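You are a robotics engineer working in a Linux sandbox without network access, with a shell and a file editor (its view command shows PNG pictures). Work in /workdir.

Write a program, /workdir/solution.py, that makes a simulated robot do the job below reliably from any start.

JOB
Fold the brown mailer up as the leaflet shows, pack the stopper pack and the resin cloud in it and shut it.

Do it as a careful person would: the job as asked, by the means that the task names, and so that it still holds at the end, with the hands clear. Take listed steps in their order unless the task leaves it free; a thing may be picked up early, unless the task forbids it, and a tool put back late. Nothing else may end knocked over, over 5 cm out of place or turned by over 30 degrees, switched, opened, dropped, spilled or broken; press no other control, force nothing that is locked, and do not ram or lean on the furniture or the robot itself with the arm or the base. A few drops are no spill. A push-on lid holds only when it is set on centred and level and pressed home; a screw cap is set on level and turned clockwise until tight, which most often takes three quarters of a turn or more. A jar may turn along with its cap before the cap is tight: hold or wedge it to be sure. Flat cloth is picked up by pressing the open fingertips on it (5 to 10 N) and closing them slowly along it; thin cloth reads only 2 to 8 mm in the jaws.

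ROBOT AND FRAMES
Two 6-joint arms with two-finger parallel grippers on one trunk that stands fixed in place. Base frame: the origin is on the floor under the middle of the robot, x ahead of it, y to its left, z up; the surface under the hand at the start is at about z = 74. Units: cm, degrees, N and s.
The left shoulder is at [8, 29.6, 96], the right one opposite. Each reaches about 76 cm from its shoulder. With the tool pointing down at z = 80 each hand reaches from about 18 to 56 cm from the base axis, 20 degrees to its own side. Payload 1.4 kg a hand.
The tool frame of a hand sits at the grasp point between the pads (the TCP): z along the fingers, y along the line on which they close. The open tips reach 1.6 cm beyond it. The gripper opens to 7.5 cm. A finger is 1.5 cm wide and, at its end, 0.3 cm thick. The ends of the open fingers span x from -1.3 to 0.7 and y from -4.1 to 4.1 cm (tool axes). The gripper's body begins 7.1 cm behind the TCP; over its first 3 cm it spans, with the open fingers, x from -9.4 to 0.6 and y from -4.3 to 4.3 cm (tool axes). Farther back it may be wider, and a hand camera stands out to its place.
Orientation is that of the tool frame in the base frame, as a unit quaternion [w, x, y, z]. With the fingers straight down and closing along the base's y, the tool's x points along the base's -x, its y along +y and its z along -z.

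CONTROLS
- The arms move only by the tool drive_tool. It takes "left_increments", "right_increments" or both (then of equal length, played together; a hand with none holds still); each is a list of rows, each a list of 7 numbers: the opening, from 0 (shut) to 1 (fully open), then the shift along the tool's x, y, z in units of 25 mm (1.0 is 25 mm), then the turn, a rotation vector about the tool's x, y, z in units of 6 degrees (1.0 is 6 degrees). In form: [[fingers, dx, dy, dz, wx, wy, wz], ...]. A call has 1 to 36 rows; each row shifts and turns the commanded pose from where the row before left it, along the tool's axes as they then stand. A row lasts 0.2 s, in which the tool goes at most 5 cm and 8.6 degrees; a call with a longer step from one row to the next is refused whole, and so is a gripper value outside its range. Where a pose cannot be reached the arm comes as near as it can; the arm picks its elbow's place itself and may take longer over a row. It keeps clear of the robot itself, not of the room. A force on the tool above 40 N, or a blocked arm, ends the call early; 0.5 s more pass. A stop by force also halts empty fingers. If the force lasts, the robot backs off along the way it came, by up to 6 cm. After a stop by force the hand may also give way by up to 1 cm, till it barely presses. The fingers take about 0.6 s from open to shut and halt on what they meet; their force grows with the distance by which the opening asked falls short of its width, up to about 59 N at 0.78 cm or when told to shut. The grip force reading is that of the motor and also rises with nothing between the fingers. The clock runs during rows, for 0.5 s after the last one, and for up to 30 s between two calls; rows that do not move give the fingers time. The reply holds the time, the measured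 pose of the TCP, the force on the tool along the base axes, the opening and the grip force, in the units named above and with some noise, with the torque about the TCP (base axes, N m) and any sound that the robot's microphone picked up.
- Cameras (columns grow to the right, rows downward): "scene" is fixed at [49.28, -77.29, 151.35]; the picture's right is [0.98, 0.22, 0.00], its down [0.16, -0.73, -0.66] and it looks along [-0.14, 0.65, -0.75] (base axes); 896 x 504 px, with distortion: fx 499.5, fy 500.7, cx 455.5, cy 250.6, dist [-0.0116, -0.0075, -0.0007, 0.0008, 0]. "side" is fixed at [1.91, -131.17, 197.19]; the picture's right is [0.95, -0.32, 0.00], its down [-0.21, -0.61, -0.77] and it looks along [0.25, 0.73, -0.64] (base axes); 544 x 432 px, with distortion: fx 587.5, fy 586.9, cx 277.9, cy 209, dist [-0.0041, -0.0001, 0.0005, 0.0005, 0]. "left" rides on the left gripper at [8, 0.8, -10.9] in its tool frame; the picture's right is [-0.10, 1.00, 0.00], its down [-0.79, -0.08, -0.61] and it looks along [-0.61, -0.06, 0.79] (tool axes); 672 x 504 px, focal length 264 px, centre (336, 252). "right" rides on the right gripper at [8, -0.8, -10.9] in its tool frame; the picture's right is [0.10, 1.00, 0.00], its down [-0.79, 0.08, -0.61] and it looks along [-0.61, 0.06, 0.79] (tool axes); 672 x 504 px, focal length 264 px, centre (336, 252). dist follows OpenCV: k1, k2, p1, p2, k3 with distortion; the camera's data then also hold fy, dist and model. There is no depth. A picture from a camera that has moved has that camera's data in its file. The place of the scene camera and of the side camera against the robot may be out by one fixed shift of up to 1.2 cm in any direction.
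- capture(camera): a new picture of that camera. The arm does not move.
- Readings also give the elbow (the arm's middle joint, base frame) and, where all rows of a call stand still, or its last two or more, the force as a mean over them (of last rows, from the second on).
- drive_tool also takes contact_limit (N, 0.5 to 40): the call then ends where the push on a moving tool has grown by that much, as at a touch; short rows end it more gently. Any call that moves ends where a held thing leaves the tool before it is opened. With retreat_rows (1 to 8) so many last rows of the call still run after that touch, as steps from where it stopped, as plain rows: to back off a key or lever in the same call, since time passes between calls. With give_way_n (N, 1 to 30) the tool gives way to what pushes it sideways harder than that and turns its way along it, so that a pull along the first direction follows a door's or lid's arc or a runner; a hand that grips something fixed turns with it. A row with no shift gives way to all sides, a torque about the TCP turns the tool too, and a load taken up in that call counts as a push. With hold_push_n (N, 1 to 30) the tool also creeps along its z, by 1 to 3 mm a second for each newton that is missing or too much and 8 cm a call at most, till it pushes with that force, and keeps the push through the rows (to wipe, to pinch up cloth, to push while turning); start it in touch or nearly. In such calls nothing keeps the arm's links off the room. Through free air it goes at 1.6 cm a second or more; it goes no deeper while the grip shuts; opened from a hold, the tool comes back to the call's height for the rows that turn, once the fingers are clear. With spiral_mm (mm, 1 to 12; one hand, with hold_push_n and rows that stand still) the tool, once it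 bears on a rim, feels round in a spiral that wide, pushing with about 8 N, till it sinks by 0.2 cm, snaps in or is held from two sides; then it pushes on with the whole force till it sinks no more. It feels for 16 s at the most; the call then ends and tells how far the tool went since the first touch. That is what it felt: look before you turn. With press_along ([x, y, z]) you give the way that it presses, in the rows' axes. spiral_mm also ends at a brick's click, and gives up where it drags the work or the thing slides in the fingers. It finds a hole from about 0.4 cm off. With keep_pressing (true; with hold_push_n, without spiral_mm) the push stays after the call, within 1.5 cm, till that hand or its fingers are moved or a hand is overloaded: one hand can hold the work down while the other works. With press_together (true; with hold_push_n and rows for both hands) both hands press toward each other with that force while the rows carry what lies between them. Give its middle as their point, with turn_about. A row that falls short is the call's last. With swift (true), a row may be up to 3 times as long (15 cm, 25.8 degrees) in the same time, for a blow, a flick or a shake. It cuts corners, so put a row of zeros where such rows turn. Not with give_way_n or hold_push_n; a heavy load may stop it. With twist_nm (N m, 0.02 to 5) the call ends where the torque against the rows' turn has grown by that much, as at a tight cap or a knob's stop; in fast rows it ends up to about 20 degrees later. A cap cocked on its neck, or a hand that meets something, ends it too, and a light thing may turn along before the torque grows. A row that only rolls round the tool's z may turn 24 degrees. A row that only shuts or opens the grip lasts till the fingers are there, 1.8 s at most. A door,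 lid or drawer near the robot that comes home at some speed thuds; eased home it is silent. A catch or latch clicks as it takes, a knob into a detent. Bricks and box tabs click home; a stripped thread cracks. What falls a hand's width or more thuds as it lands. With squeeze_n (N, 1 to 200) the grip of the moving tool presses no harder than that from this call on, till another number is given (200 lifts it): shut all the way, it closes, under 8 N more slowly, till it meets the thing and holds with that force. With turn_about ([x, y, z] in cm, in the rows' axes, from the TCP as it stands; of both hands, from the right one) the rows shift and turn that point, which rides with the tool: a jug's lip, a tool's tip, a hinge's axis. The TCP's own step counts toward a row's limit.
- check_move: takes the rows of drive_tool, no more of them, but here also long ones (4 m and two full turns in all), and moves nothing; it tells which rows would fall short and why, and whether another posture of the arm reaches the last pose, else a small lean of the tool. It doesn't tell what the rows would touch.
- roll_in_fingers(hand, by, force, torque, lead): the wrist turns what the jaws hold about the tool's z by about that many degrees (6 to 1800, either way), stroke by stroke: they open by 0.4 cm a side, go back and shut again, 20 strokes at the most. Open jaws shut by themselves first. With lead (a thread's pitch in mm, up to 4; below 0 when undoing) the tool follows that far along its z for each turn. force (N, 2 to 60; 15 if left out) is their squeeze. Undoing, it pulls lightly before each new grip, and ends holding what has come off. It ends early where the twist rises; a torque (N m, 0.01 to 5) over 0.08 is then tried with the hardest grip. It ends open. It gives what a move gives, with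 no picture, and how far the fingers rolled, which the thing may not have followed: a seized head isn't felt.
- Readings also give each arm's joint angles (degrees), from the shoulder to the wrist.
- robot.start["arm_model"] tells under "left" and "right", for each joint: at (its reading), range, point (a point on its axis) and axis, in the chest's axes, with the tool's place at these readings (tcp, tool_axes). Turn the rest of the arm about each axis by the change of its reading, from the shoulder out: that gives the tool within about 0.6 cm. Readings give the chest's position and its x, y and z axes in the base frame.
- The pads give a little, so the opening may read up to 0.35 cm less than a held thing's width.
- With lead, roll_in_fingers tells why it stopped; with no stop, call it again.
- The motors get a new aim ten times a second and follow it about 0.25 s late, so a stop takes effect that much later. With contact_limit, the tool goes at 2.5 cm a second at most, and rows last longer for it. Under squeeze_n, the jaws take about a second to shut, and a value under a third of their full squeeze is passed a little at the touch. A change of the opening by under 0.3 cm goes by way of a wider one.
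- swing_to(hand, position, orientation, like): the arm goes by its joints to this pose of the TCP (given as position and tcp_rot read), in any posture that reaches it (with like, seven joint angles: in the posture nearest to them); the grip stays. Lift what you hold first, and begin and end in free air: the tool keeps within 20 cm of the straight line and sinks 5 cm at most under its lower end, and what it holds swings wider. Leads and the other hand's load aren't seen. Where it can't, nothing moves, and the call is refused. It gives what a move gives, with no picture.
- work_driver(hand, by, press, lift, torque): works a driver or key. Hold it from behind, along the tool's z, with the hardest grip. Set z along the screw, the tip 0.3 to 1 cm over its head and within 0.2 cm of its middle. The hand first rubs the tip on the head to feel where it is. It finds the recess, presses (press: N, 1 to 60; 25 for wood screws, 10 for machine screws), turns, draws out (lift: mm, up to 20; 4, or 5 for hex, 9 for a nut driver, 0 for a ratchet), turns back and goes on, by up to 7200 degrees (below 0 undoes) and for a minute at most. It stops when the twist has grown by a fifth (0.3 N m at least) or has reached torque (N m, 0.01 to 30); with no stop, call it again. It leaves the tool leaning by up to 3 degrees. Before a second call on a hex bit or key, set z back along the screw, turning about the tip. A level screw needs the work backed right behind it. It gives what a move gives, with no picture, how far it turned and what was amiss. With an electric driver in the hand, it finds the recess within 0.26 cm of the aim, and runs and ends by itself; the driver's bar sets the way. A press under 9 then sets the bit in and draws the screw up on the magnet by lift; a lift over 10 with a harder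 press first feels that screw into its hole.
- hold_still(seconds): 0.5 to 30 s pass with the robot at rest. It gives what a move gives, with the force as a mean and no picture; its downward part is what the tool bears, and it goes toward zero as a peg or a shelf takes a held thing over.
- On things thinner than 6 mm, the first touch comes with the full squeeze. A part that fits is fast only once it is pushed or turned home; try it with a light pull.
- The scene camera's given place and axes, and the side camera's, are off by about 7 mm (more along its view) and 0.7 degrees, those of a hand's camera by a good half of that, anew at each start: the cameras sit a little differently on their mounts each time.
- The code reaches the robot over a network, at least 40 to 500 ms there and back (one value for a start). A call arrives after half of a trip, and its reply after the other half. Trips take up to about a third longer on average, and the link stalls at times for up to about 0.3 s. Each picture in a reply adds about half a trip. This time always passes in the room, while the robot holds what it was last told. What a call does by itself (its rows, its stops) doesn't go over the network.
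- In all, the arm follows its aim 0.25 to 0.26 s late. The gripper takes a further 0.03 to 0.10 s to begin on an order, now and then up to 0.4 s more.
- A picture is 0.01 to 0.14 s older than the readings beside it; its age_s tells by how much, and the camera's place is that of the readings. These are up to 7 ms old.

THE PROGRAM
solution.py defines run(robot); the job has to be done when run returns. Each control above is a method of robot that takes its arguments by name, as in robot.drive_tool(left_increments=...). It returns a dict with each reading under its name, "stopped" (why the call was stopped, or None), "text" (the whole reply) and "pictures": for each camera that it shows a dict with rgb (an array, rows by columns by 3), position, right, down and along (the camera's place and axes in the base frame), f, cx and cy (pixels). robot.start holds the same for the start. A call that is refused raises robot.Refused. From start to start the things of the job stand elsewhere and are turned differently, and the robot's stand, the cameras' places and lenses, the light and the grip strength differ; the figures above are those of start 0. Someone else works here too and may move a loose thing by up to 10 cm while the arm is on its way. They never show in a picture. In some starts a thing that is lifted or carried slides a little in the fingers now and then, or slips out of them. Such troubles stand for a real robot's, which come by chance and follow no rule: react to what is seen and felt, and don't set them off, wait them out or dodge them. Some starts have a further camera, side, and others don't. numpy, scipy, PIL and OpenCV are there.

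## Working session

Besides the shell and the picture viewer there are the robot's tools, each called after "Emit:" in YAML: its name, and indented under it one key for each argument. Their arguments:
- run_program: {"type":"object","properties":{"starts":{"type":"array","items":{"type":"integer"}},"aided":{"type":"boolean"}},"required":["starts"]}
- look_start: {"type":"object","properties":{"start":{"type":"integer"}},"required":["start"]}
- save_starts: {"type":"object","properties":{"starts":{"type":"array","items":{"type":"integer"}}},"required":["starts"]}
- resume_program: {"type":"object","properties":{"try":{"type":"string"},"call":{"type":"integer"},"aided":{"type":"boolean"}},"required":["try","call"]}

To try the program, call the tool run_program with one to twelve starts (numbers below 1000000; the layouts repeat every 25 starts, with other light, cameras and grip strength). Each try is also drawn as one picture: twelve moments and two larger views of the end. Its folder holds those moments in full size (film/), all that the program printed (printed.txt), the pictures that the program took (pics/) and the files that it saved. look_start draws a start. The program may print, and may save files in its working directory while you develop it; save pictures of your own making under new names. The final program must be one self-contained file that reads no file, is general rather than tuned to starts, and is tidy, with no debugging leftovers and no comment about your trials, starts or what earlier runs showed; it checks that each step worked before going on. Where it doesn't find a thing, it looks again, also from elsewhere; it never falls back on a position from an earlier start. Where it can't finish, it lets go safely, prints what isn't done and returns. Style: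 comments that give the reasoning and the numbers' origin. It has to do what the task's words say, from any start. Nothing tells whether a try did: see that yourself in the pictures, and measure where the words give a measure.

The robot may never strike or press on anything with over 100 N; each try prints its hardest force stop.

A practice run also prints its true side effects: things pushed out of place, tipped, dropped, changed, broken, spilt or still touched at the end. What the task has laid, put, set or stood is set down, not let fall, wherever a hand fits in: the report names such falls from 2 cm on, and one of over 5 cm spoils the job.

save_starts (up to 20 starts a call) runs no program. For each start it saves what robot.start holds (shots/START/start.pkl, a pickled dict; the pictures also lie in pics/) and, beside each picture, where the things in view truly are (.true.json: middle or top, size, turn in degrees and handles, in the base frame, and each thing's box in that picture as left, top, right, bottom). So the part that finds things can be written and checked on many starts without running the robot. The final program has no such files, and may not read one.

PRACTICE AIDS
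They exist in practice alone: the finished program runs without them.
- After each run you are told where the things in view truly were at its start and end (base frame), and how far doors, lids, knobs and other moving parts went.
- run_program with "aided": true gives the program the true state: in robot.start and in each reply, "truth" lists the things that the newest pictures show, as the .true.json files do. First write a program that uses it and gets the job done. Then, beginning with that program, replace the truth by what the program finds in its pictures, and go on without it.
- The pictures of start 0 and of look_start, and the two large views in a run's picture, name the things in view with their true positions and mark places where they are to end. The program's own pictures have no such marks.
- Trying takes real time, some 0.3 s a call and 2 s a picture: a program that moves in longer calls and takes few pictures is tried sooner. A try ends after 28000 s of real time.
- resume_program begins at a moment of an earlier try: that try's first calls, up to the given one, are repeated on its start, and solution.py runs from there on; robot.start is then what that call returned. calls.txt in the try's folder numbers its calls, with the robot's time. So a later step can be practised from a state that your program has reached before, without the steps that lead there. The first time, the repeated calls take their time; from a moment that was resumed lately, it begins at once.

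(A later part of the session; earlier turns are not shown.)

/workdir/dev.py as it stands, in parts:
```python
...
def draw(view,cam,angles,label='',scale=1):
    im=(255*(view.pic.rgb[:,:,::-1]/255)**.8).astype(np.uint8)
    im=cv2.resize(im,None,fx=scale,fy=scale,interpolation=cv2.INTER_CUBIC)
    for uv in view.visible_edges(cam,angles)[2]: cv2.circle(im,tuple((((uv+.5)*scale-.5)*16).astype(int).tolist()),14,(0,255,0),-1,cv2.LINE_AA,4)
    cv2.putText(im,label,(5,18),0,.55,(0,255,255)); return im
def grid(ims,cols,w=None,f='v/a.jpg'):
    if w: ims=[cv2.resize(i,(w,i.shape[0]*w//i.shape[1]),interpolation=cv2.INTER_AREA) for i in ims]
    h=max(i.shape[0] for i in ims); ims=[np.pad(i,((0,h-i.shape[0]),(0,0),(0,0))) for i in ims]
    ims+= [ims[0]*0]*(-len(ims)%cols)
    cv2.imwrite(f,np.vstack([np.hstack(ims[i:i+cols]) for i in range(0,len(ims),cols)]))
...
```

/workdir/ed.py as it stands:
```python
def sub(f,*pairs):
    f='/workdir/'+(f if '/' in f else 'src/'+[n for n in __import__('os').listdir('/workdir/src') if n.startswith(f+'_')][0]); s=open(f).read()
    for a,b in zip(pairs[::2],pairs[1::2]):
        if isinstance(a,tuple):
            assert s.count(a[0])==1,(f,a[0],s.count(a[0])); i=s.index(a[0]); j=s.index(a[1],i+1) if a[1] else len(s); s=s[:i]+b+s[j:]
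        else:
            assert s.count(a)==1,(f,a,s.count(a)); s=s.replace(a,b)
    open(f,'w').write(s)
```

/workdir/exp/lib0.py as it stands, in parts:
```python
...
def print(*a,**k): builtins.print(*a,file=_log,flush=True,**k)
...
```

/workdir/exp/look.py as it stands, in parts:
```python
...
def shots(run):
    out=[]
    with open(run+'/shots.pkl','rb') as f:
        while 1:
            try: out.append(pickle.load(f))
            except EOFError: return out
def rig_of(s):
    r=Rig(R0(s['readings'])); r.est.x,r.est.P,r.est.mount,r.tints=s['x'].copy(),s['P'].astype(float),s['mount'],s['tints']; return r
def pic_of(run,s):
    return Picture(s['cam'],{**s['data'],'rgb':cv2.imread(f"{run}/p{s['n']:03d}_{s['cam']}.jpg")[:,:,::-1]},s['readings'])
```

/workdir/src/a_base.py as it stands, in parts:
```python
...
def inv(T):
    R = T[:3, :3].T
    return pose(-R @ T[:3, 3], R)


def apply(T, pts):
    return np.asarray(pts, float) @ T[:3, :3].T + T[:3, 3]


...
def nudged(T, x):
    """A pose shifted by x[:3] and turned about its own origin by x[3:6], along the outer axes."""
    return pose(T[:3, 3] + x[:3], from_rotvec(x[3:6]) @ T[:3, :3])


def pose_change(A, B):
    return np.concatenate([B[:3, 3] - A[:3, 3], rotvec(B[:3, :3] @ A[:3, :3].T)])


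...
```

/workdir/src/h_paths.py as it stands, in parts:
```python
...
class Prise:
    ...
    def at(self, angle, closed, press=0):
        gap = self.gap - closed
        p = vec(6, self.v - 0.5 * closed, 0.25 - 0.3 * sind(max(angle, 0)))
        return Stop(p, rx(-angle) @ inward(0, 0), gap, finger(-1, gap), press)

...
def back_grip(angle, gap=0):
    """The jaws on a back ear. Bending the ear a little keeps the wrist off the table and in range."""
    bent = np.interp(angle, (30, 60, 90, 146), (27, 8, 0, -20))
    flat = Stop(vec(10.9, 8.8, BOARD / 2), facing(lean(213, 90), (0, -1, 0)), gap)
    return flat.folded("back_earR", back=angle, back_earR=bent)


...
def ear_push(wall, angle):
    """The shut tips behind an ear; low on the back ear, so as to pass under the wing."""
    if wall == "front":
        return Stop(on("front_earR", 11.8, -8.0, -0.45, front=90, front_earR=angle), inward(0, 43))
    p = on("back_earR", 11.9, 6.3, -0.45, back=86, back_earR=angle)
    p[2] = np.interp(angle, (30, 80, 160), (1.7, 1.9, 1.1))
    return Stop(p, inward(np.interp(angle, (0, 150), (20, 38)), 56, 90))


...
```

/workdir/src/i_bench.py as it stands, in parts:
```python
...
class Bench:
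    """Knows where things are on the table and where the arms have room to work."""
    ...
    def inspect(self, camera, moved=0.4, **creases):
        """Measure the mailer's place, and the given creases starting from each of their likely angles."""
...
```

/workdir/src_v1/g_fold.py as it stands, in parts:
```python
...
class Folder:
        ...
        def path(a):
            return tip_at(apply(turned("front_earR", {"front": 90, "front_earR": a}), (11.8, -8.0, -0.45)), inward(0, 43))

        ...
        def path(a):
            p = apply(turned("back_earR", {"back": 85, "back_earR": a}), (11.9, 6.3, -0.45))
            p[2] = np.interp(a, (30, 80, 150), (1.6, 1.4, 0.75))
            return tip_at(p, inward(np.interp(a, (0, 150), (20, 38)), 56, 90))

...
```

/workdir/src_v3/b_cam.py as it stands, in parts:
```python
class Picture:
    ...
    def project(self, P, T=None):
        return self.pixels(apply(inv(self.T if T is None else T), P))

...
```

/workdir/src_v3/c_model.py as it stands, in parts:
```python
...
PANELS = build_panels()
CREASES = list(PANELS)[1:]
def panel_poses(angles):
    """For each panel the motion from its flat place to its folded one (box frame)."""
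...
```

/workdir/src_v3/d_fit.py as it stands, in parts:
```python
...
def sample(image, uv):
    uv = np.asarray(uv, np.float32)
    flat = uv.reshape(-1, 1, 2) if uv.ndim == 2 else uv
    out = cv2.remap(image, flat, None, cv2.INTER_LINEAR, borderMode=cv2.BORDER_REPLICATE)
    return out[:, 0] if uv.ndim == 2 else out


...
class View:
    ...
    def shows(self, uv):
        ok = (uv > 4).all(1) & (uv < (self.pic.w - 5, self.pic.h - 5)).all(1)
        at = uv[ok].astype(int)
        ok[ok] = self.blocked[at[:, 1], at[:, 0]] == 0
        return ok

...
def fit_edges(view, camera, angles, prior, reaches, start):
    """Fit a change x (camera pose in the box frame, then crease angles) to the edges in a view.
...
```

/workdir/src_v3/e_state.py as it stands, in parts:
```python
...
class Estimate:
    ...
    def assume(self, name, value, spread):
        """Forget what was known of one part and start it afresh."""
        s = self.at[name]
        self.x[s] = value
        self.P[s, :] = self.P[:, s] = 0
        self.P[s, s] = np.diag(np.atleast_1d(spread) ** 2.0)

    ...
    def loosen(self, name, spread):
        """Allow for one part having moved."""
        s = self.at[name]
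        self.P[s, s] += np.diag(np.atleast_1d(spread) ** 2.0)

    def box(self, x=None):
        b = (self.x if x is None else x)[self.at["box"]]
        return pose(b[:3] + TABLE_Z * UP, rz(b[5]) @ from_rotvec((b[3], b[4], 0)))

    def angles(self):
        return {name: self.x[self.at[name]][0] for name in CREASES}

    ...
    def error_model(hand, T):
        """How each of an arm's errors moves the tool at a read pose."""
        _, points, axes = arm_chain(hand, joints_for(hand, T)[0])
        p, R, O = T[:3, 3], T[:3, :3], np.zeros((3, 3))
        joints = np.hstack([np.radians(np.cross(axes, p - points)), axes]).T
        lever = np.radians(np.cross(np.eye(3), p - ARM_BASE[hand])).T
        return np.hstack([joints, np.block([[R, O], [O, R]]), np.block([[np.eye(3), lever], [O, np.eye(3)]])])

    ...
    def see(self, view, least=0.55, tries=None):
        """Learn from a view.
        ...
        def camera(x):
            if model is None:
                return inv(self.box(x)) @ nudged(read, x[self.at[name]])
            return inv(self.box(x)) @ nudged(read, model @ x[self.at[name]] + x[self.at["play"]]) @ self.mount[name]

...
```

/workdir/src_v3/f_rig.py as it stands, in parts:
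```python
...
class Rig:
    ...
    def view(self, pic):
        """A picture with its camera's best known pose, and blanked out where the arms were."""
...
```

```bash
cd /workdir && ./lg 67 sideL | tail -8; cat exp/look.py; sed -n 1,50p src/g_find.py; R=runs/067_start2; ./mont v/a.jpg 2 800 $R/f149_right.jpg $R/f240_left.jpg $R/f250_left.jpg $R/f250_scene.jpg
```

```text
TRUE [51.7, 0.0, 74.1] -82.0 0 back?90 backEL=90 backER=84 front?84 frontEL=89 frontER=93 innerL=102 outerL=90 topL=78
TRUE [51.7, 0.0, 74.1] -82.0 0 back=90 backEL=90 backER=84 front=84 frontEL=89 frontER=93 innerL=102 outerL=90 topL=78
247 fit left 118 229 [-0.3 0.3 -0 0.3 -0.1 -2.9]
TRUE relocate [51.7, 0.0, 74.1] -82.0 0 back=90 backEL=90 backER=84 front=84 frontEL=89 frontER=93 innerL=102 outerL=90 topL=78
250 fit scene 294 537 [-0.4 -4.2 -0.3 -0 0.1 -3.1]
250 fit left 121 221 [1.4 1.8 0 0.3 -0.2 -2.4]
FAILED sideR the mailer does not look as expected
TRUE [51.7, 0.0, 74.1] -82.0 0 back=90 backEL=90 backER=84 front=84 frontEL=89 frontER=93 innerL=102 outerL=90 topL=78
# offline: rebuild the survey views of a run from its dumped pictures
from dev import *
class R0:
    def __init__(s,r): s.start=r
def shots(run):
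    out=[]
    with open(run+'/shots.pkl','rb') as f:
        while 1:
            try: out.append(pickle.load(f))
            except EOFError: return out
def rig_of(s):
    r=Rig(R0(s['readings'])); r.est.x,r.est.P,r.est.mount,r.tints=s['x'].copy(),s['P'].astype(float),s['mount'],s['tints']; return r
def pic_of(run,s):
    return Picture(s['cam'],{**s['data'],'rgb':cv2.imread(f"{run}/p{s['n']:03d}_{s['cam']}.jpg")[:,:,::-1]},s['readings'])


ITEMS = {"stopper pack": vec(8.0, 4.5, 2.0), "resin cloud": vec(8.2, 4.8, 1.8)}  # length, width, height


def flat_pose(x, y, yaw):
    return pose((x, y, TABLE_Z), rz(yaw))


def yaw_of(T):
    return atan2d(T[1, 0], T[0, 0])


def placed(spots, pts):
    """Box-frame points in the base frame, for each spot (x, y, yaw)."""
    x, y, yaw = np.asarray(spots, float).T[..., None]
    c, s = cosd(yaw), sind(yaw)
    u, v, z = np.asarray(pts, float).T
    return np.stack([x + c * u - s * v, y + s * u + c * v, TABLE_Z + z + 0 * x], -1)


def search_mailer(views, angles, spots):
    """The spot, near one of those given, at which most of the mailer falls on card colour in all views."""
    pts = surface_points(angles)
    evidence = [cv2.GaussianBlur((2 * v.coloured("card") - 1).astype(np.float32) * (v.blocked == 0), (0, 0), 2)
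                for v in views]
    for image in evidence:
        image[[0, -1]] = image[:, [0, -1]] = 0

    def scores(spots):
        P = placed(spots, pts)
        return sum(sample(image, v.pic.project(P)).mean(1) for v, image in zip(views, evidence))

    best = spots[np.argsort(-scores(spots))[:8]]
    for size in (1, 0.5, 0.25):
        near = (best[:, None] + size * block((-2, 0, 2), (-2, 0, 2), (-7, 0, 7))).reshape(-1, 3)
        best = near[np.argsort(-scores(near))[:8]]
    return flat_pose(*best[0])


def spot_item(view, name):
    """An item's pose on the table (x along its length) and how well its size fits, or None."""
    length, width, height = ITEMS[name]
    mask = cv2.morphologyEx(view.coloured(name).astype(np.uint8), cv2.MORPH_OPEN, np.ones((3, 3)))
    mask = cv2.morphologyEx(mask, cv2.MORPH_CLOSE, np.ones((7, 7)))
    found = []
    for contour in cv2.findContours(mask, cv2.RETR_EXTERNAL, cv2.CHAIN_APPROX_NONE)[0]:
        if cv2.contourArea(contour) < 60 or view.shows(contour[:, 0]).mean() < 0.9:
            continue
        # The outline takes in the sides too; the footprint is what it covers at both top and bottom.
```

View /workdir/v/a.jpg

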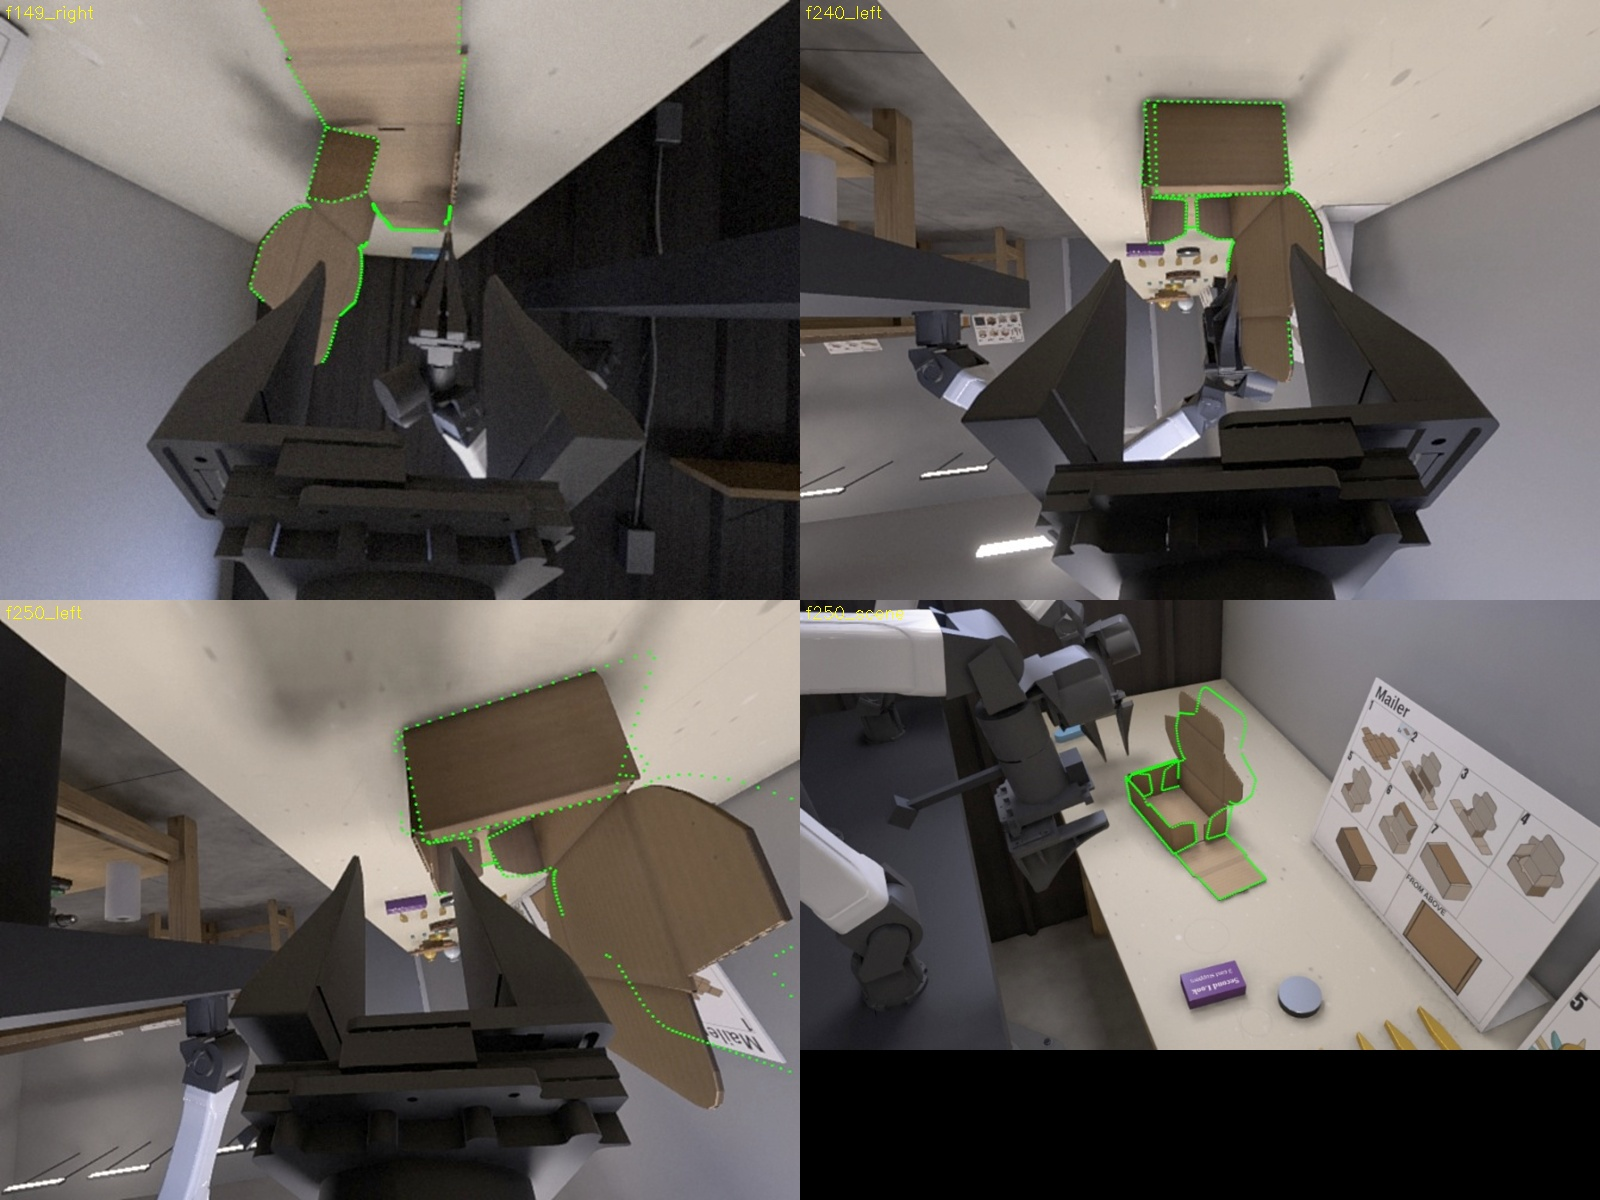

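```bash
cd /workdir && cat dev.py; cat > exp/rect.py <<'EOF'
import sys; sys.path.insert(0,'/workdir'); sys.path.insert(0,'/workdir/exp')
from look import *
import dev
dev.trace_fit=lambda *a: None
run='runs/067_start2'; S=shots(run); T={}; ims=[]
for s in S:
    T.update(s['truth'])
    if s['cam']=='scene' or s['n'] not in (166,168,171,165,149,160,174,184,195,211,213,130,141,152,176,187): continue
    r=rig_of(s); e=r.est
    for n in CREASES:
        if n in T: e.assume(n,T[n]['now'],0.7)
    e.loosen('box',(.5,.5,0,0,0,2)); v=r.view(pic_of(run,s)); c=e.see(v); v=r.view(pic_of(run,s))
    cam=inv(e.box())@nudged(v.pic.read,e.error_model(s['cam'],v.pic.read)@e.x[e.at[s['cam']]]+e.x[e.at['play']])@e.mount[s['cam']]
    P=panel_poses(e.angles())
    for n in ('back_earR','front_earR','back_earL','front_earL'):
        su=1 if n[-1]=='R' else -1; sv=1 if n[0]=='b' else -1
        eye=apply(inv(P[n]),cam[:3,3]); d=eye-(su*10.7,sv*8,0)
        if abs(d[2])/np.linalg.norm(d)<0.5 or np.linalg.norm(d)>28: continue
        k=45; U,V=np.meshgrid(np.arange(7.5,14,1/k),np.arange(12,4.4,-1/k))
        uv=v.pic.project(apply(P[n],np.c_[su*U.ravel(),sv*V.ravel(),0*U.ravel()+(0.3 if d[2]>0 else 0)]),cam).reshape(*U.shape,2)
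        if v.shows(uv.reshape(-1,2)).mean()<.8: continue
        im=np.ascontiguousarray(sample(v.pic.rgb,uv)[:,:,::-1]); im=(255*(im/255.)**.6).astype(np.uint8)
        for u,w in np.abs(PANELS[n][3]): cv2.circle(im,(int((u-7.5)*k),int((12-w)*k)),2,(0,255,0),-1)
        cv2.putText(im,f"{s['n']} {n} {e.angles()[n]:.0f}",(3,14),0,.5,(0,255,255)); ims.append(im)
ims=ims[:10]; ims+=[0*ims[0]]*(-len(ims)%5)
cv2.imwrite('v/a.jpg',np.vstack([np.hstack(ims[i:i+5]) for i in range(0,len(ims),5)]))
EOF
python3 exp/rect.py
```

```text
import glob,pickle,sys,json,time
for f in sorted(glob.glob('/workdir/src/*.py')): exec(compile(open(f).read(),f,'exec'))
np.set_printoptions(precision=2,suppress=True,linewidth=200)
def load(f): return pickle.load(open(f,'rb'))
def draw(view,cam,angles,label='',scale=1):
    im=(255*(view.pic.rgb[:,:,::-1]/255)**.8).astype(np.uint8)
    im=cv2.resize(im,None,fx=scale,fy=scale,interpolation=cv2.INTER_CUBIC)
    for uv in view.visible_edges(cam,angles)[2]: cv2.circle(im,tuple((((uv+.5)*scale-.5)*16).astype(int).tolist()),14,(0,255,0),-1,cv2.LINE_AA,4)
    cv2.putText(im,label,(5,18),0,.55,(0,255,255)); return im
def grid(ims,cols,w=None,f='v/a.jpg'):
    if w: ims=[cv2.resize(i,(w,i.shape[0]*w//i.shape[1]),interpolation=cv2.INTER_AREA) for i in ims]
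    h=max(i.shape[0] for i in ims); ims=[np.pad(i,((0,h-i.shape[0]),(0,0),(0,0))) for i in ims]
    ims+= [ims[0]*0]*(-len(ims)%cols)
    cv2.imwrite(f,np.vstack([np.hstack(ims[i:i+cols]) for i in range(0,len(ims),cols)]))
def moves(run):
    out=[]
    with open(run+'/moves.pkl','rb') as f:
        while True:
            try: out.append(pickle.load(f))
            except EOFError: return out
def lowest(h,T,gap=1):
    return min(min(min(a[2],b[2])-r for a,b,r in arm_capsules(h,T)),min(apply(T,P[P[:,2]<0])[:,2].min() for P in gripper_pieces(gap)))-74
def chk(h,T,gap=1):
    q,m=joints_for(h,T); return f"{m:4.0f}/{self_clearance({h:T}):3.0f}/{lowest(h,T,gap):4.1f}"
MU=np.diag([-1.,1,1,1]); MY=np.diag([1.,-1,1,1])
def sd(h,T): return T if h=='right' else MU@T@MY
PL=[(40,0,-90),(44,0,-90),(48,0,-90),(44,7,-90),(46,14,-90),(44,16,-75),(42,20,-65),(44,0,-80),(44,0,-100)]
def table(label,Ts,gap=1,places=None):
    "Ts: right-hand poses in box frame; prints room/plate clearance per placement for both hands"
    s=''
    for h in HANDS:
        s+=' '+h[0]+':'
        lo=99
        for x,y,a in places or PL:
            B=pose((x,y,74),rz(a)); W=[B@sd(h,T) for T in Ts]
            s+=f" {min(joints_for(h,T)[1] for T in W):3.0f}/{min(9,min(self_clearance({h:T}) for T in W)):<2.0f}"; lo=min(lo,min(lowest(h,T,gap) for T in W))
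    print(f'{label:14s}',s,f'low {lo:.1f}')
def fmap(jobs,yaws,xs=(38,42,46,50),ys=(-6,0,6,12,18)):
    "jobs: [(hand,[T..])]; prints least joint room (plate clearance x5) per placement"
    print('      '+' | '.join(f'yaw {a}'.ljust(4*len(ys)) for a in yaws)); print('  y   '+' | '.join(''.join(f'{y:4d}' for y in ys) for a in yaws))
    for x in xs:
        print(f'x {x}  '+' | '.join(''.join(f"{min(min(joints_for(h,W)[1],5*self_clearance({h:W})) for h,Ts in jobs for W in [pose((x,y,74),rz(a))@sd(h,T) for T in Ts]):4.0f}" for y in ys) for a in yaws))
from scipy.spatial import ConvexHull
import functools,itertools
def _pp(n):
    ol=PANELS[n][3]; g=np.array([(x,y,.15) for x in np.arange(ol[:,0].min(),ol[:,0].max(),.9) for y in np.arange(ol[:,1].min(),ol[:,1].max(),.9)])
    return np.vstack([g[inside(ol,g)],EDGES[n][0],np.c_[ol,np.full(len(ol),.15)]])
PP={n:_pp(n) for n in PANELS}
@functools.lru_cache(None)
def hulls(gap):
    P=gripper_pieces(gap); P=[block((-9.4,.6),(-4.3,4.3),(-10,-7.1)),P[1],block((6.8,10),(-2.2,2.2),(-13.4,-10.2)),block((-1.5,7),(-.8,.8),(-12.6,-11))]+P[2:]
    names=['palm','motor','cam','rod']+[f'f{s}{i}' for s in '-+' for i in range(4)]
    return [(n,p,np.unique(ConvexHull(p).equations.round(5),axis=0)) for n,p in zip(names,P)]
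def cloud(angles):
    ps=panel_poses(angles); return np.vstack([apply(ps[n],PP[n]) for n in PANELS]),np.concatenate([[n]*len(PP[n]) for n in PANELS])
def clear(T,gap,cl,work=(),B=None,hand='right'):
    "least clearance of the tool (box frame) to panels / table; fingers may touch panels in work"
    P,own=cl; Q=apply(inv(T),P); w=np.isin(own,work); best=(9,'')
    for n,V,E in hulls(gap):
        d=(Q@E[:,:3].T+E[:,3]).max(1)-.15
        if n[-1]=='0': continue
        if n[0]=='f': d=np.where(w,9,d)
        i=d.argmin(); best=min(best,(d[i],n+':'+own[i]),(apply(T,V)[:,2].min(),n+':table'))
    if B is not None:
        W=apply(B,P)
        for k,(a,b,r) in enumerate(arm_capsules(hand,B@T)[2:5]):
            t=np.clip((W-a)@(b-a)/((b-a)@(b-a)),0,1); d=np.linalg.norm(W-a-t[:,None]*(b-a),axis=1)-r; i=d.argmin(); best=min(best,(d[i],f'arm{k}:'+own[i]))
    return round(best[0],1),best[1]
class G: pt={}
def tell(*a): pass
class Stub:
    "records waypoints only"
    def __init__(s,B,ang,T0={}):
        s.est=Estimate(); s.est.assume_box(B,.1,.1); s.robot=s; s.T=dict(T0); s.room=s.close=99; s.gap={h:0 for h in HANDS}
        for n,a in ang.items(): s.est.assume(n,a,1)
        s.reply={'text':'click','stopped':None,'clock':0,**{h+k:0.25 for h in HANDS for k in ('_grip_force','_finger_gap')}}
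    def move(s,paths,*a,**k):
        paths={h:p if isinstance(p,list) else [p] for h,p in paths.items()}
        for i in range(max(map(len,paths.values()))):
            for h,p in paths.items():
                T=p[i] if i<len(p) else None; T=T[0] if isinstance(T,tuple) else T
                if T is not None: s.T[h]=T; s.room=min(s.room,joints_for(h,T)[1])
            s.close=min(s.close,self_clearance(s.T))
        return True
    def aim(s,h): return s.T[h]
    where=aim
    def __getattr__(s,n): return lambda *a,**k:s.reply
def dmap(f,yaws,xs,ys,ang={}):
    print('      '+' | '.join(f'yaw {a}'.ljust(4*len(ys)) for a in yaws)); print('  y   '+' | '.join(''.join(f'{y:4d}' for y in ys) for a in yaws))
    def one(x,y,a):
        r=Stub(pose((x,y,74),rz(a)),ang); f(Folder(r)); return f'{r.room:4.0f}' if r.close>1.5 or r.room<0 else f' c{r.close:<2.0f}'
    for x in xs: print(f'x {x}  '+' | '.join(''.join(one(x,y,a) for y in ys) for a in yaws))
def log(*a): print(*a)
def wmap(work,yaws,xs=(40,44,48,52),ys=(-6,0,6,12,18,24)):
    def one(x,y,a):
        P=[{h:s.pose(h,flat_pose(x,y,a)) for h,s in w.items()} for w in work]
        r=min(joints_for(h,T)[1] for p in P for h,T in p.items()); c=4*min(self_clearance(p) for p in P)
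        return f'{max(r,-99):4.0f}' if r<c or c>18 else f'{"c%d"%c:>4}'
    for x in xs: print(f'{x} '+' | '.join(''.join(one(x,y,a) for y in ys) for a in yaws))
```

View /workdir/v/a.jpg

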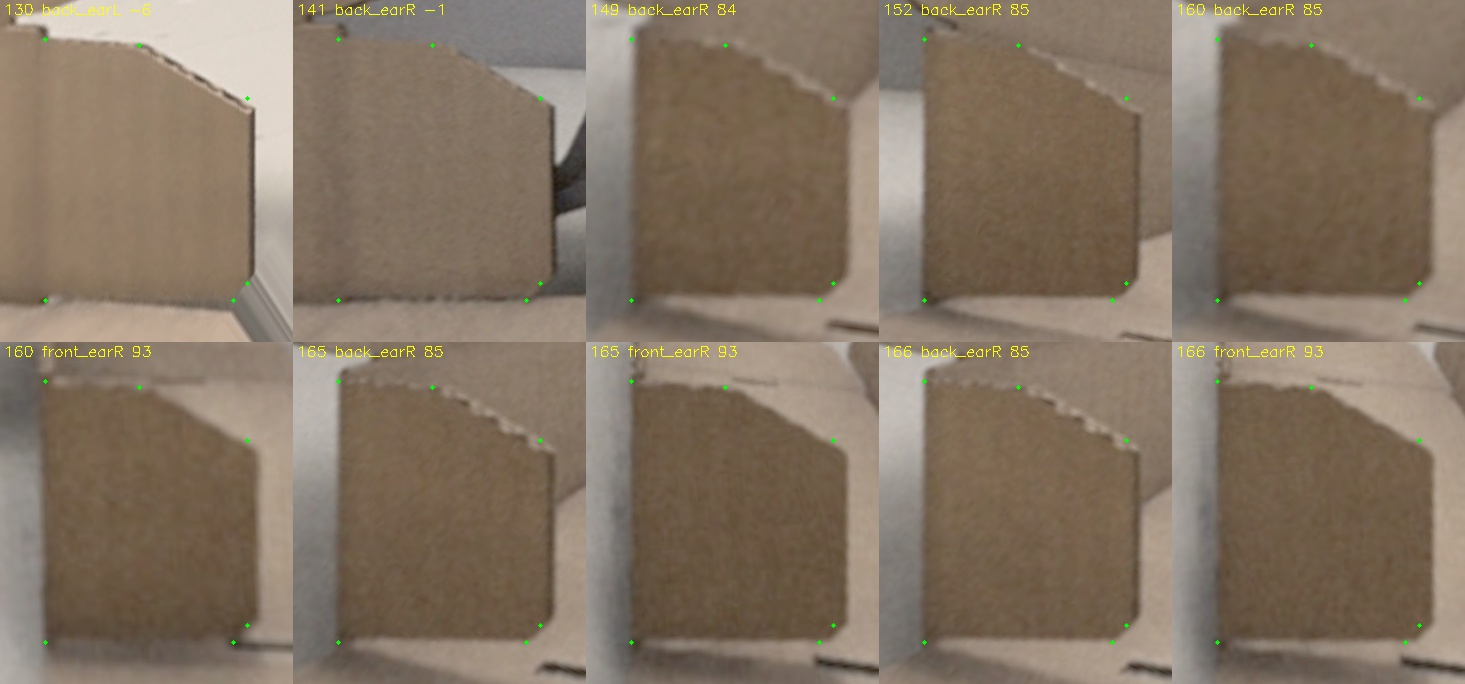

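```bash
cd /workdir && python3 - <<'EOF'
from ed import sub
sub('c',"ear = [(8.5, 5.32), (12.7, 5.32), (13.0, 5.7), (13.0, 9.8), (10.6, 11.0), (8.5, 11.12)]","ear = [(8.5, 5.42), (12.8, 5.42), (13.27, 5.9), (13.27, 9.58), (10.7, 11.0), (8.5, 11.1)]")
sub('e','''        tries lists other first guesses ({crease or "box": value}); the best fit is taken.
''','''        tries lists guesses at the angles of some creases; the one that fits best is taken.
''',
'''            x = self.x.copy()
            for part, value in guess.items():
                x[self.at[part]] = value
            start = np.concatenate([pose_change(now, camera(x)), (x - self.x)[-len(CREASES):]])
            fit = fit_edges(view, now, self.angles(), S, reaches, start)
''','''            fit = fit_edges(view, now, {**self.angles(), **guess}, S, reaches)
''',"best = (merit, matched, expected, fit)","best = (merit, matched, expected, guess, fit)",
'''        _, matched, expected, (y, after, *counts) = best
''','''        _, matched, expected, guess, (y, after, *counts) = best
        for crease, angle in guess.items():
            self.x[self.at[crease]] = angle
''')
sub('d',"def fit_edges(view, camera, angles, prior, reaches, start):","def fit_edges(view, camera, angles, prior, reaches):","    x = start\n","    x = np.zeros(len(prior))\n")
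sub('i','''        for name, angles in creases.items():
            self.est.assume(name, angles[0], max(np.ptp(angles) / 2, 4))
        tries = [dict(zip(creases, angles)) for angles in zip(*creases.values())]
''','''        for name, angles in creases.items():
            self.est.assume(name, angles[0], 6)
        tries = [dict(zip(creases, angles)) for angles in zip(*creases.values())]
''')
EOF
cat > exp/vt.py <<'EOF'
# offline test of inspect on dumped pictures
import sys; sys.path.insert(0,'/workdir'); sys.path.insert(0,'/workdir/exp')
from look import *
import dev
last={}
def tf(est,name,view,now,y,m,e): last.update(m=m,e=e,view=view,cam=nudged(now,y),ang={n:a+d for (n,a),d in zip(est.angles().items(),y[6:])})
dev.trace_fit=tf; dev.trace_state=lambda *a:None
def likely(c):
    if 'ear' in c: return {c:range(0,111,12)}
    if 'wing' in c: return {c:range(0,111,12)}
    if c in('front','back'): return {c:range(0,91,10)}
    if c=='tuck': return {c:range(0,91,12)}
ims=[]
for run in sum([sorted(glob.glob(f'runs/{int(a):03d}_*')) for a in sys.argv[1:]],[]):
    S=shots(run); o=run[5:]+':'
    for i,s in enumerate(S):
        if not s['ask']: continue
        c=next(iter(s['ask'])); T={}
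        for t in S[:i+1]+[t for t in S[i+1:i+2] if t['n']==s['n']+1]: T.update(t['truth'])
        r=rig_of(s); b=Bench(r); r.picture=lambda cam:pic_of(run,s); b.relocate=lambda *a:last.update(rel=1); last['rel']=0
        t0=time.time(); L=likely(c) or s['ask']; A=b.inspect(s['cam'],0.1,**L); tr=T.get(c,{}).get('now',np.nan)
        o+=f" {c.replace('_ear','E')[0]+c.replace('_ear','E')[-2:]}{A[c]:.0f}({tr:.0f}){'R'*last['rel']}"
        if not abs(A[c]-tr)<7: o+=f"!{s['n']}:{last['m']:.0f}/{last['e']:.0f}"; ims.append(draw(last['view'],last['cam'],last['ang'],f"{run[5:]} {s['n']} {c} {A[c]:.0f} {tr:.0f}"))
    print(o,f'{time.time()-t0:.1f}s')
if ims: grid(ims[:6],3,600)
EOF
python3 exp/vt.py 65 66 67
```

```text
065_start2: fnt23(23) fnt82(84) bck81(81) bER76(75) fER0(1) fER60(0)!170:200/226 fER83(0)!180:202/225 fER61(0)!190:202/227 1.5s
065_start23: fnt20(20) fnt84(84) bck80(81) bER77(75) fER83(1)!227:211/254 fER75(2)!237:224/255 fER84(2)!247:225/256 fER12(2)!257:205/216 1.6s
065_start3: fnt30(29) fnt84(85) bck81(81) bER85(82) fER63(1)!266:189/224 fER94(0)!276:216/234 fER82(0)!286:209/238 fER65(0)!296:206/231 1.7s
066_start2: bER77(75) fER96(93) bEL19(19) bEL83(82) fEL8(5) fEL-0(8)!219:155/156 fEL63(62) orL50(50) orL50(50) orL50(50) orL50(50) 0.7s
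067_start2: bER85(84) fER91(93) bEL97(95) fEL84(84) fEL87(85) orL91(90) 0.6s
```

View /workdir/v/a.jpg

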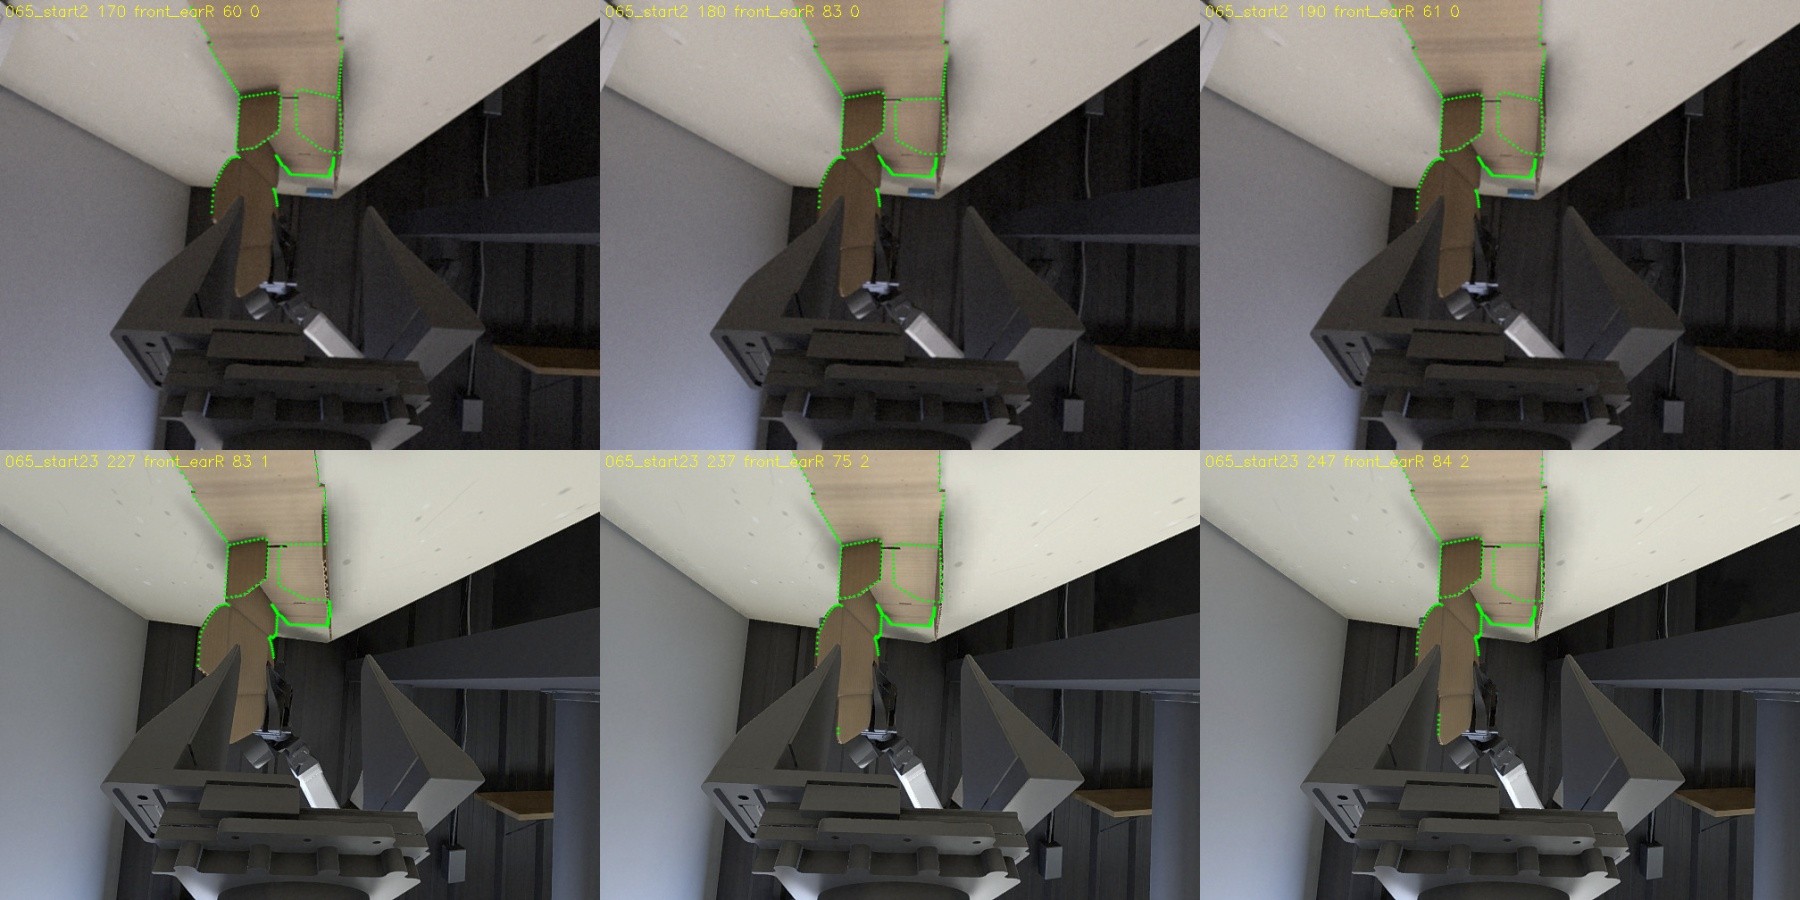

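```bash
cd /workdir && python3 - <<'EOF'
from ed import sub
sub('e',"            merit = matched - 0.5 * expected - 0.5 *","            # Nine tenths of a real panel's edge match, and up to half of one that is not there.\n            merit = matched - 0.7 * expected - 0.5 *")
EOF
python3 exp/vt.py 65 66 67; python3 exp/vt.py 62 63 64 2>&1 | tail -20
```

```text
065_start2: fnt23(23) fnt82(84) bck81(81) bER76(75) fER0(1) fER0(0) fER-0(0) fER12(0)!190:179/185 1.7s
065_start23: fnt20(20) fnt84(84) bck80(81) bER77(75) fER14(1)!227:186/218 fER-0(2) fER12(2)!247:203/214 fER12(2)!257:205/216 1.6s
065_start3: fnt30(29) fnt84(85) bck81(81) bER85(82) fER7(1) fER94(0)!276:216/234 fER0(0) fER-0(0) 1.6s
066_start2: bER77(75) fER96(93) bEL12(19)!185:167/178 bEL83(82) fEL8(5) fEL12(8) fEL63(62) orL50(50) orL50(50) orL50(50) orL50(50) 0.7s
067_start2: bER85(84) fER91(93) bEL97(95) fEL84(84) fEL87(85) orL91(90) 0.7s
062_start11: orR50(51) orR51(52) orR51(52) orR51(52) 0.7s
063_start0: fnt-1(0) fnt20(20) bck-1(0) bck5(7) bck27(30) fnt28(28) fnt83(84) bck80(89)!265:243/243 bck81(89)!296:235/240 bck81(97)!329:242/244 bck80(90)!360:237/240 2.7s
063_start11: fnt18(18) bck1(2) bck3(5) bck4(5) bck25(26) fnt15(8) 2.8s
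063_start13: fnt23(24) bck24(26) fnt80(34)!212:139/147 fnt84(85) bck80(88)!287:225/232 bck81(105)!320:229/237 bck80(92)!352:231/235 bck80(93)!383:233/236 2.0s
063_start19: fnt25(25) bck-1(-0) bck3(5) bck28(29) fnt34(34) fnt85(85) bck81(90)!280:240/243 bck81(96)!311:233/236 bck81(91)!343:235/236 bck81(93)!376:232/235 1.6s
063_start2: fnt24(25) bck0(2) bck-0(1) bck23(25) fnt15(9) 1.6s
063_start20: fnt25(26) bck23(0)!169:217/232 fnt85(85) bck80(90)!292:229/234 bck81(90)!322:240/243 bck81(97)!354:236/242 bck81(90)!386:232/235 1.6s
064_start0: fnt-1(0) fnt22(22) fnt84(84) bck-1(-0) bck-1(-0) bck-1(-0) bck-1(-0) 1.8s
064_start11: fnt22(22) fnt83(84) bck-1(0) bck-1(0) bck-1(0) bck-1(-0) 1.6s
064_start13: fnt23(23) fnt84(84) bck-1(0) bck-1(0) bck-1(-0) bck-1(0) 1.6s
064_start2: fnt24(24) fnt83(85) bck0(-0) bck0(-0) bck0(0) bck0(-0) 1.6s
064_start20: fnt27(27) 2.1s
064_start3: 2.1s
```

```bash
cd /workdir && cat src/j_items.py
```

```text
PAD = vec(0, 0, 0.8)  # the middle of the pads' contact with a low item
PACKING_TILT = 35  # passes over the front wall with the gripper's body still clear of the lid
PACKING_GRIPS = (35, 29, 41, 23)  # an item taken at another tilt goes in slanting by the difference
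ALL_GRIPS = PACKING_GRIPS + (12, 0, 48, -12)


def item_grip(name, end, tilt):
    """The tool's pose in an item's frame: closing across it, leaning toward one of its ends."""
    return tip_at((0, 0, ITEMS[name][2] - 0.6), rz(end) @ ry(-tilt) @ DOWN, PAD)


def slot(side, slant):
    """An item's pose in the box, rolled a little so that the outer finger clears the side wall."""
    return pose((3.3 * side, 0.4, BOARD + 0.4 + 4 * abs(sind(slant))), ry(-11 * side) @ rz(90) @ ry(slant))


class Packer:
    """Handles the two items."""

    def __init__(self, bench):
        self.bench, self.rig, self.est = bench, bench.rig, bench.est
        self.free_slots = [-1, 1]

    def reach(self, hand, T):
        """The margin at a pose and on the way in to it."""
        return min(self.bench.room({hand: T @ pose(-back * UP)}) for back in (0, 9))

    def glance(self, hand, name):
        """Look at an item from close by; True if it is where it was taken to be."""
        was = self.bench.items[name]
        found = spot_item(self.rig.view(self.rig.picture(hand)), name)
        trace_item(name, found)  # DEBUG
        if found is None:
            self.rig.move({hand: pose(5 * UP) @ self.rig.aim(hand)})
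            self.bench.find_item(name)
            return False
        turn = wrap(2 * (yaw_of(found[0]) - yaw_of(was))) / 2
        self.bench.items[name] = flat_pose(*found[0][:2, 3], yaw_of(was) + turn)
        return np.linalg.norm(found[0][:3, 3] - was[:3, 3]) < 1.2 and abs(turn) < 10

    def places(self, name, zone):
        """Places for an item clear of a zone (points) and all else, the near and roomy ones first."""
        bench, table = self.bench, self.bench.table
        busy = np.vstack([zone, bench.item_points(name)])[:, :2]
        places = block(range(12, 68, 2), range(-46, 62, 2), (TABLE_Z,))
        apart = np.linalg.norm(places[:, None, :2] - busy, axis=2).min(1)
        safe = np.minimum(table.to_any[table.index(places)] - 4, 2 * table.depth(places) - 8)
        merit = np.min([apart - 5, safe, 0 * apart + 5], 0) - 0.12 * np.linalg.norm(places - bench.items[name][:3, 3], axis=1)
        return places[safe > 0][np.argsort(-merit[safe > 0])]

    def draw_near(self, name, zone):
        """With a fingertip, pull an item that no grip reaches toward a place where one does."""
        bench = self.bench

        def at(hand, shift, z):
            return bench.fingertip(hand, bench.items[name][:3, 3] + shift + (ITEMS[name][2] + z) * UP)

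        start = bench.items[name][:3, 3]
        hand = max(HANDS, key=lambda h: bench.room({h: at(h, 0, 0)}) - np.linalg.norm(start - ARM_BASE[h]))
        places = sorted(self.places(name, zone)[:300], key=lambda p: np.linalg.norm(p - start))
        goal = next((p for p in places if bench.room({hand: at(hand, p - start, 0)}) > 6
                     and self.best_grip(name, ALL_GRIPS, pose(p - start) @ bench.items[name])[0] > 12), None)
        if goal is None:
            raise Failed(f"the {name} lies out of reach")
        bench.park(OTHER[hand])
        bench.travel(hand, at(hand, 0, 3) @ pose(-9 * UP))
        if self.glance(hand, name):
            shift = unit(goal - start) * min(np.linalg.norm(goal - start) + 2, 14)
            top = bench.items[name][:3, 3] + ITEMS[name][2] * UP
            self.attempt(hand, lambda h: bench.drag({h: [top + s * shift for s in np.linspace(0, 1, 4)]}, 6))
            bench.items[name] = pose(shift) @ bench.items[name]

    def holds(self, hand, name):
        return abs(self.rig.opening(hand) - ITEMS[name][1] + 0.2) < 0.8

    def transfer(self, hand, name, grip, goal, height):
        """Take an item, carry it at a height and set it down at a pose. False if it did not get there."""
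        bench, rig = self.bench, self.rig
        bench.park(OTHER[hand])
        bench.travel(hand, pose(2 * UP) @ bench.items[name] @ grip @ pose(-8 * UP))
        if not self.glance(hand, name):
            return False
        taken, put = bench.items[name] @ grip, goal @ grip
        rig.move({hand: taken @ pose(-3 * UP)}, 2)
        rig.move({hand: taken}, 0.8)
        rig.move({hand: (None, 0)}, settle=4, squeeze_n=20)
        for path, step in (([pose(height * UP) @ taken], 2), ([pose(height * UP) @ put], 2.5),
                           ([pose(2 * UP) @ put], 1.2), ([put], 0.5)):
            if self.holds(hand, name):
                rig.move({hand: path}, step)
        arrived = self.holds(hand, name)
        rig.move({hand: (None, max(rig.opening(hand), ITEMS[name][1]) + 0.8)}, settle=2, squeeze_n=200)
        rig.move({hand: pose(9 * UP) @ rig.aim(hand)}, 1.5)
        if arrived:
            bench.items[name] = goal
        return arrived

    def set_aside(self, name, zone):
        """Put an item clear of a zone (points), where it can later be taken for packing."""
        bench = self.bench
        for _ in range(7):
            margin, hand, end, tilt = self.best_grip(name, ALL_GRIPS)
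            log("grip", name, round(margin), hand, end, tilt)  # DEBUG
            if margin < 5:
                self.draw_near(name, zone)
                continue
            grip = item_grip(name, end, tilt)
            goals = (flat_pose(*p[:2], atan2d(*(p - ARM_BASE[hand])[1::-1]) - end + turn)
                     for p in self.places(name, zone) for turn in (0, -35, 35, -70, 70))
            goal = next((T for T in goals if self.reach(hand, T @ grip) > 8
                         and self.reach(hand, T @ item_grip(name, end, PACKING_GRIPS[1])) > 8), None)
            if goal is not None: log("grip to", goal[:2, 3], np.linalg.norm((zone - goal[:3, 3])[:, :2], axis=1).min().round(1))  # DEBUG
            if goal is not None and self.attempt(hand, self.transfer, name, grip, goal, 3.5):
                self.rig.move({hand: (goal @ grip @ pose(-10 * UP), FULL_GAP)})
                self.glance(hand, name)
                if np.linalg.norm(bench.items[name][:3, 3] - goal[:3, 3]) < 3:
                    return bench.park(hand)
        raise Failed(f"the {name} could not be moved")

    def best_grip(self, name, tilts, item=None):
        """Margin, hand, end and tilt of the grip with most room; earlier tilts win when there is enough."""
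        item = self.bench.items[name] if item is None else item
        hands = sorted(HANDS, key=lambda h: np.linalg.norm(item[:3, 3] - ARM_BASE[h]))
        grips = [(hand, end, tilt) for hand in hands for tilt in tilts for end in (0, 180)]
        grip, margin = first_good(grips, lambda g: self.reach(g[0], item @ item_grip(name, *g[1:])), 14)
        return margin, *grip

    def attempt(self, hand, action, *arguments):
        """What an action returns; if a move of it ends early, the hand draws back."""
        try:
            return action(hand, *arguments)
        except Failed as why:
            log("   failed:", why)  # DEBUG
            self.rig.back_off(hand)
            return False

    def clear_away(self):
        """Move the items off the blank and out of where it and the hands will sweep."""
        bench = self.bench
        items, bench.items = bench.items, {}
        stations = [self.est.box()]
        hand, spot = bench.best_hand(prise_work, stations[0])
        stations += [spot, bench.best_spot(front_work(hand), spot).pose]
        stations += [bench.best_hand(back_work, stations[-1])[1]]
        stations += [bench.best_spot(side_work(hand), stations[-1]).pose for hand in HANDS]
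        bench.items = items
        blank = surface_points({})[::2]
        zone = np.vstack([apply(between(A, B, s), blank) for A, B in zip(stations, stations[1:4]) for s in (0, 0.3, 0.6, 1)]
                         + [apply(B, block(range(-28, 29, 4), (-6, 0, 6), (0,))) for B in stations[4:]])
        for name in ITEMS:
            in_the_way = np.linalg.norm((zone - items[name][:3, 3])[:, :2], axis=1).min() < 6
            if in_the_way or self.best_grip(name, PACKING_GRIPS)[0] < 7:
                self.set_aside(name, zone)

    def in_box(self, hand, name):
        """Look into the box: most of the item has to show on its floor."""
        rig = self.rig
        self.bench.travel(hand, Stop(vec(2, -2.5, 17), forward(PACKING_TILT)).pose(hand, self.est.box()))
        self.bench.inspect(hand, 0.8)
        view = rig.view(rig.picture(hand))
        floor = block(np.arange(-7.5, 7.6, 0.25), np.arange(-4.5, 4.9, 0.25), (2,))
        area = sample(view.coloured(name).astype(np.float32), view.pic.project(apply(self.est.box(), floor))).sum() / 16
        log("in box", name, area)  # DEBUG
        return area > 8

    def pack(self, name):
        bench = self.bench
        for _ in range(7):
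            margin, hand, end, tilt = self.best_grip(name, PACKING_GRIPS)
            log("grip", name, round(margin), hand, end, tilt)  # DEBUG
            if margin < 4:
                self.set_aside(name, apply(self.est.box(), block(range(-18, 19, 3), range(-12, 31, 3), (0,))))
                continue
            bench.park(OTHER[hand])
            if not self.in_box(hand, name):
                side = max(self.free_slots, key=lambda s: s * SIDE[hand])
                goal = self.est.box() @ slot(side, tilt - PACKING_TILT) @ pose(R=rz(-end))
                self.attempt(hand, self.transfer, name, item_grip(name, end, tilt), goal, 9)
                if not self.in_box(hand, name):
                    continue
                self.free_slots.remove(side)
            del bench.items[name]
            return bench.park(hand)
        raise Failed(f"the {name} could not be put in")
```

```bash
cd /workdir && sed -i 's/if not abs(A\[c\]-tr)<7:/if not abs(A[c]-tr)<(25 if c=="back" else 14):/' exp/vt.py && sed -i "s/sorted(glob.glob(f'runs\/{int(a):03d}_\*'))/sorted(glob.glob('runs\/%03d_start%s'%(int(a.split('\/')[0]),(a+'\/*').split('\/')[1])))/" exp/vt.py && python3 exp/vt.py 65/3 63/13
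```

```text
065_start3: fnt30(29) fnt84(85) bck81(81) bER85(82) fER7(1) fER94(0)!276:216/234 fER0(0) fER-0(0) 1.5s
063_start13: fnt23(24) bck24(26) fnt80(34)!212:139/147 fnt84(85) bck80(88) bck81(105) bck80(92) bck80(93) 2.9s
```

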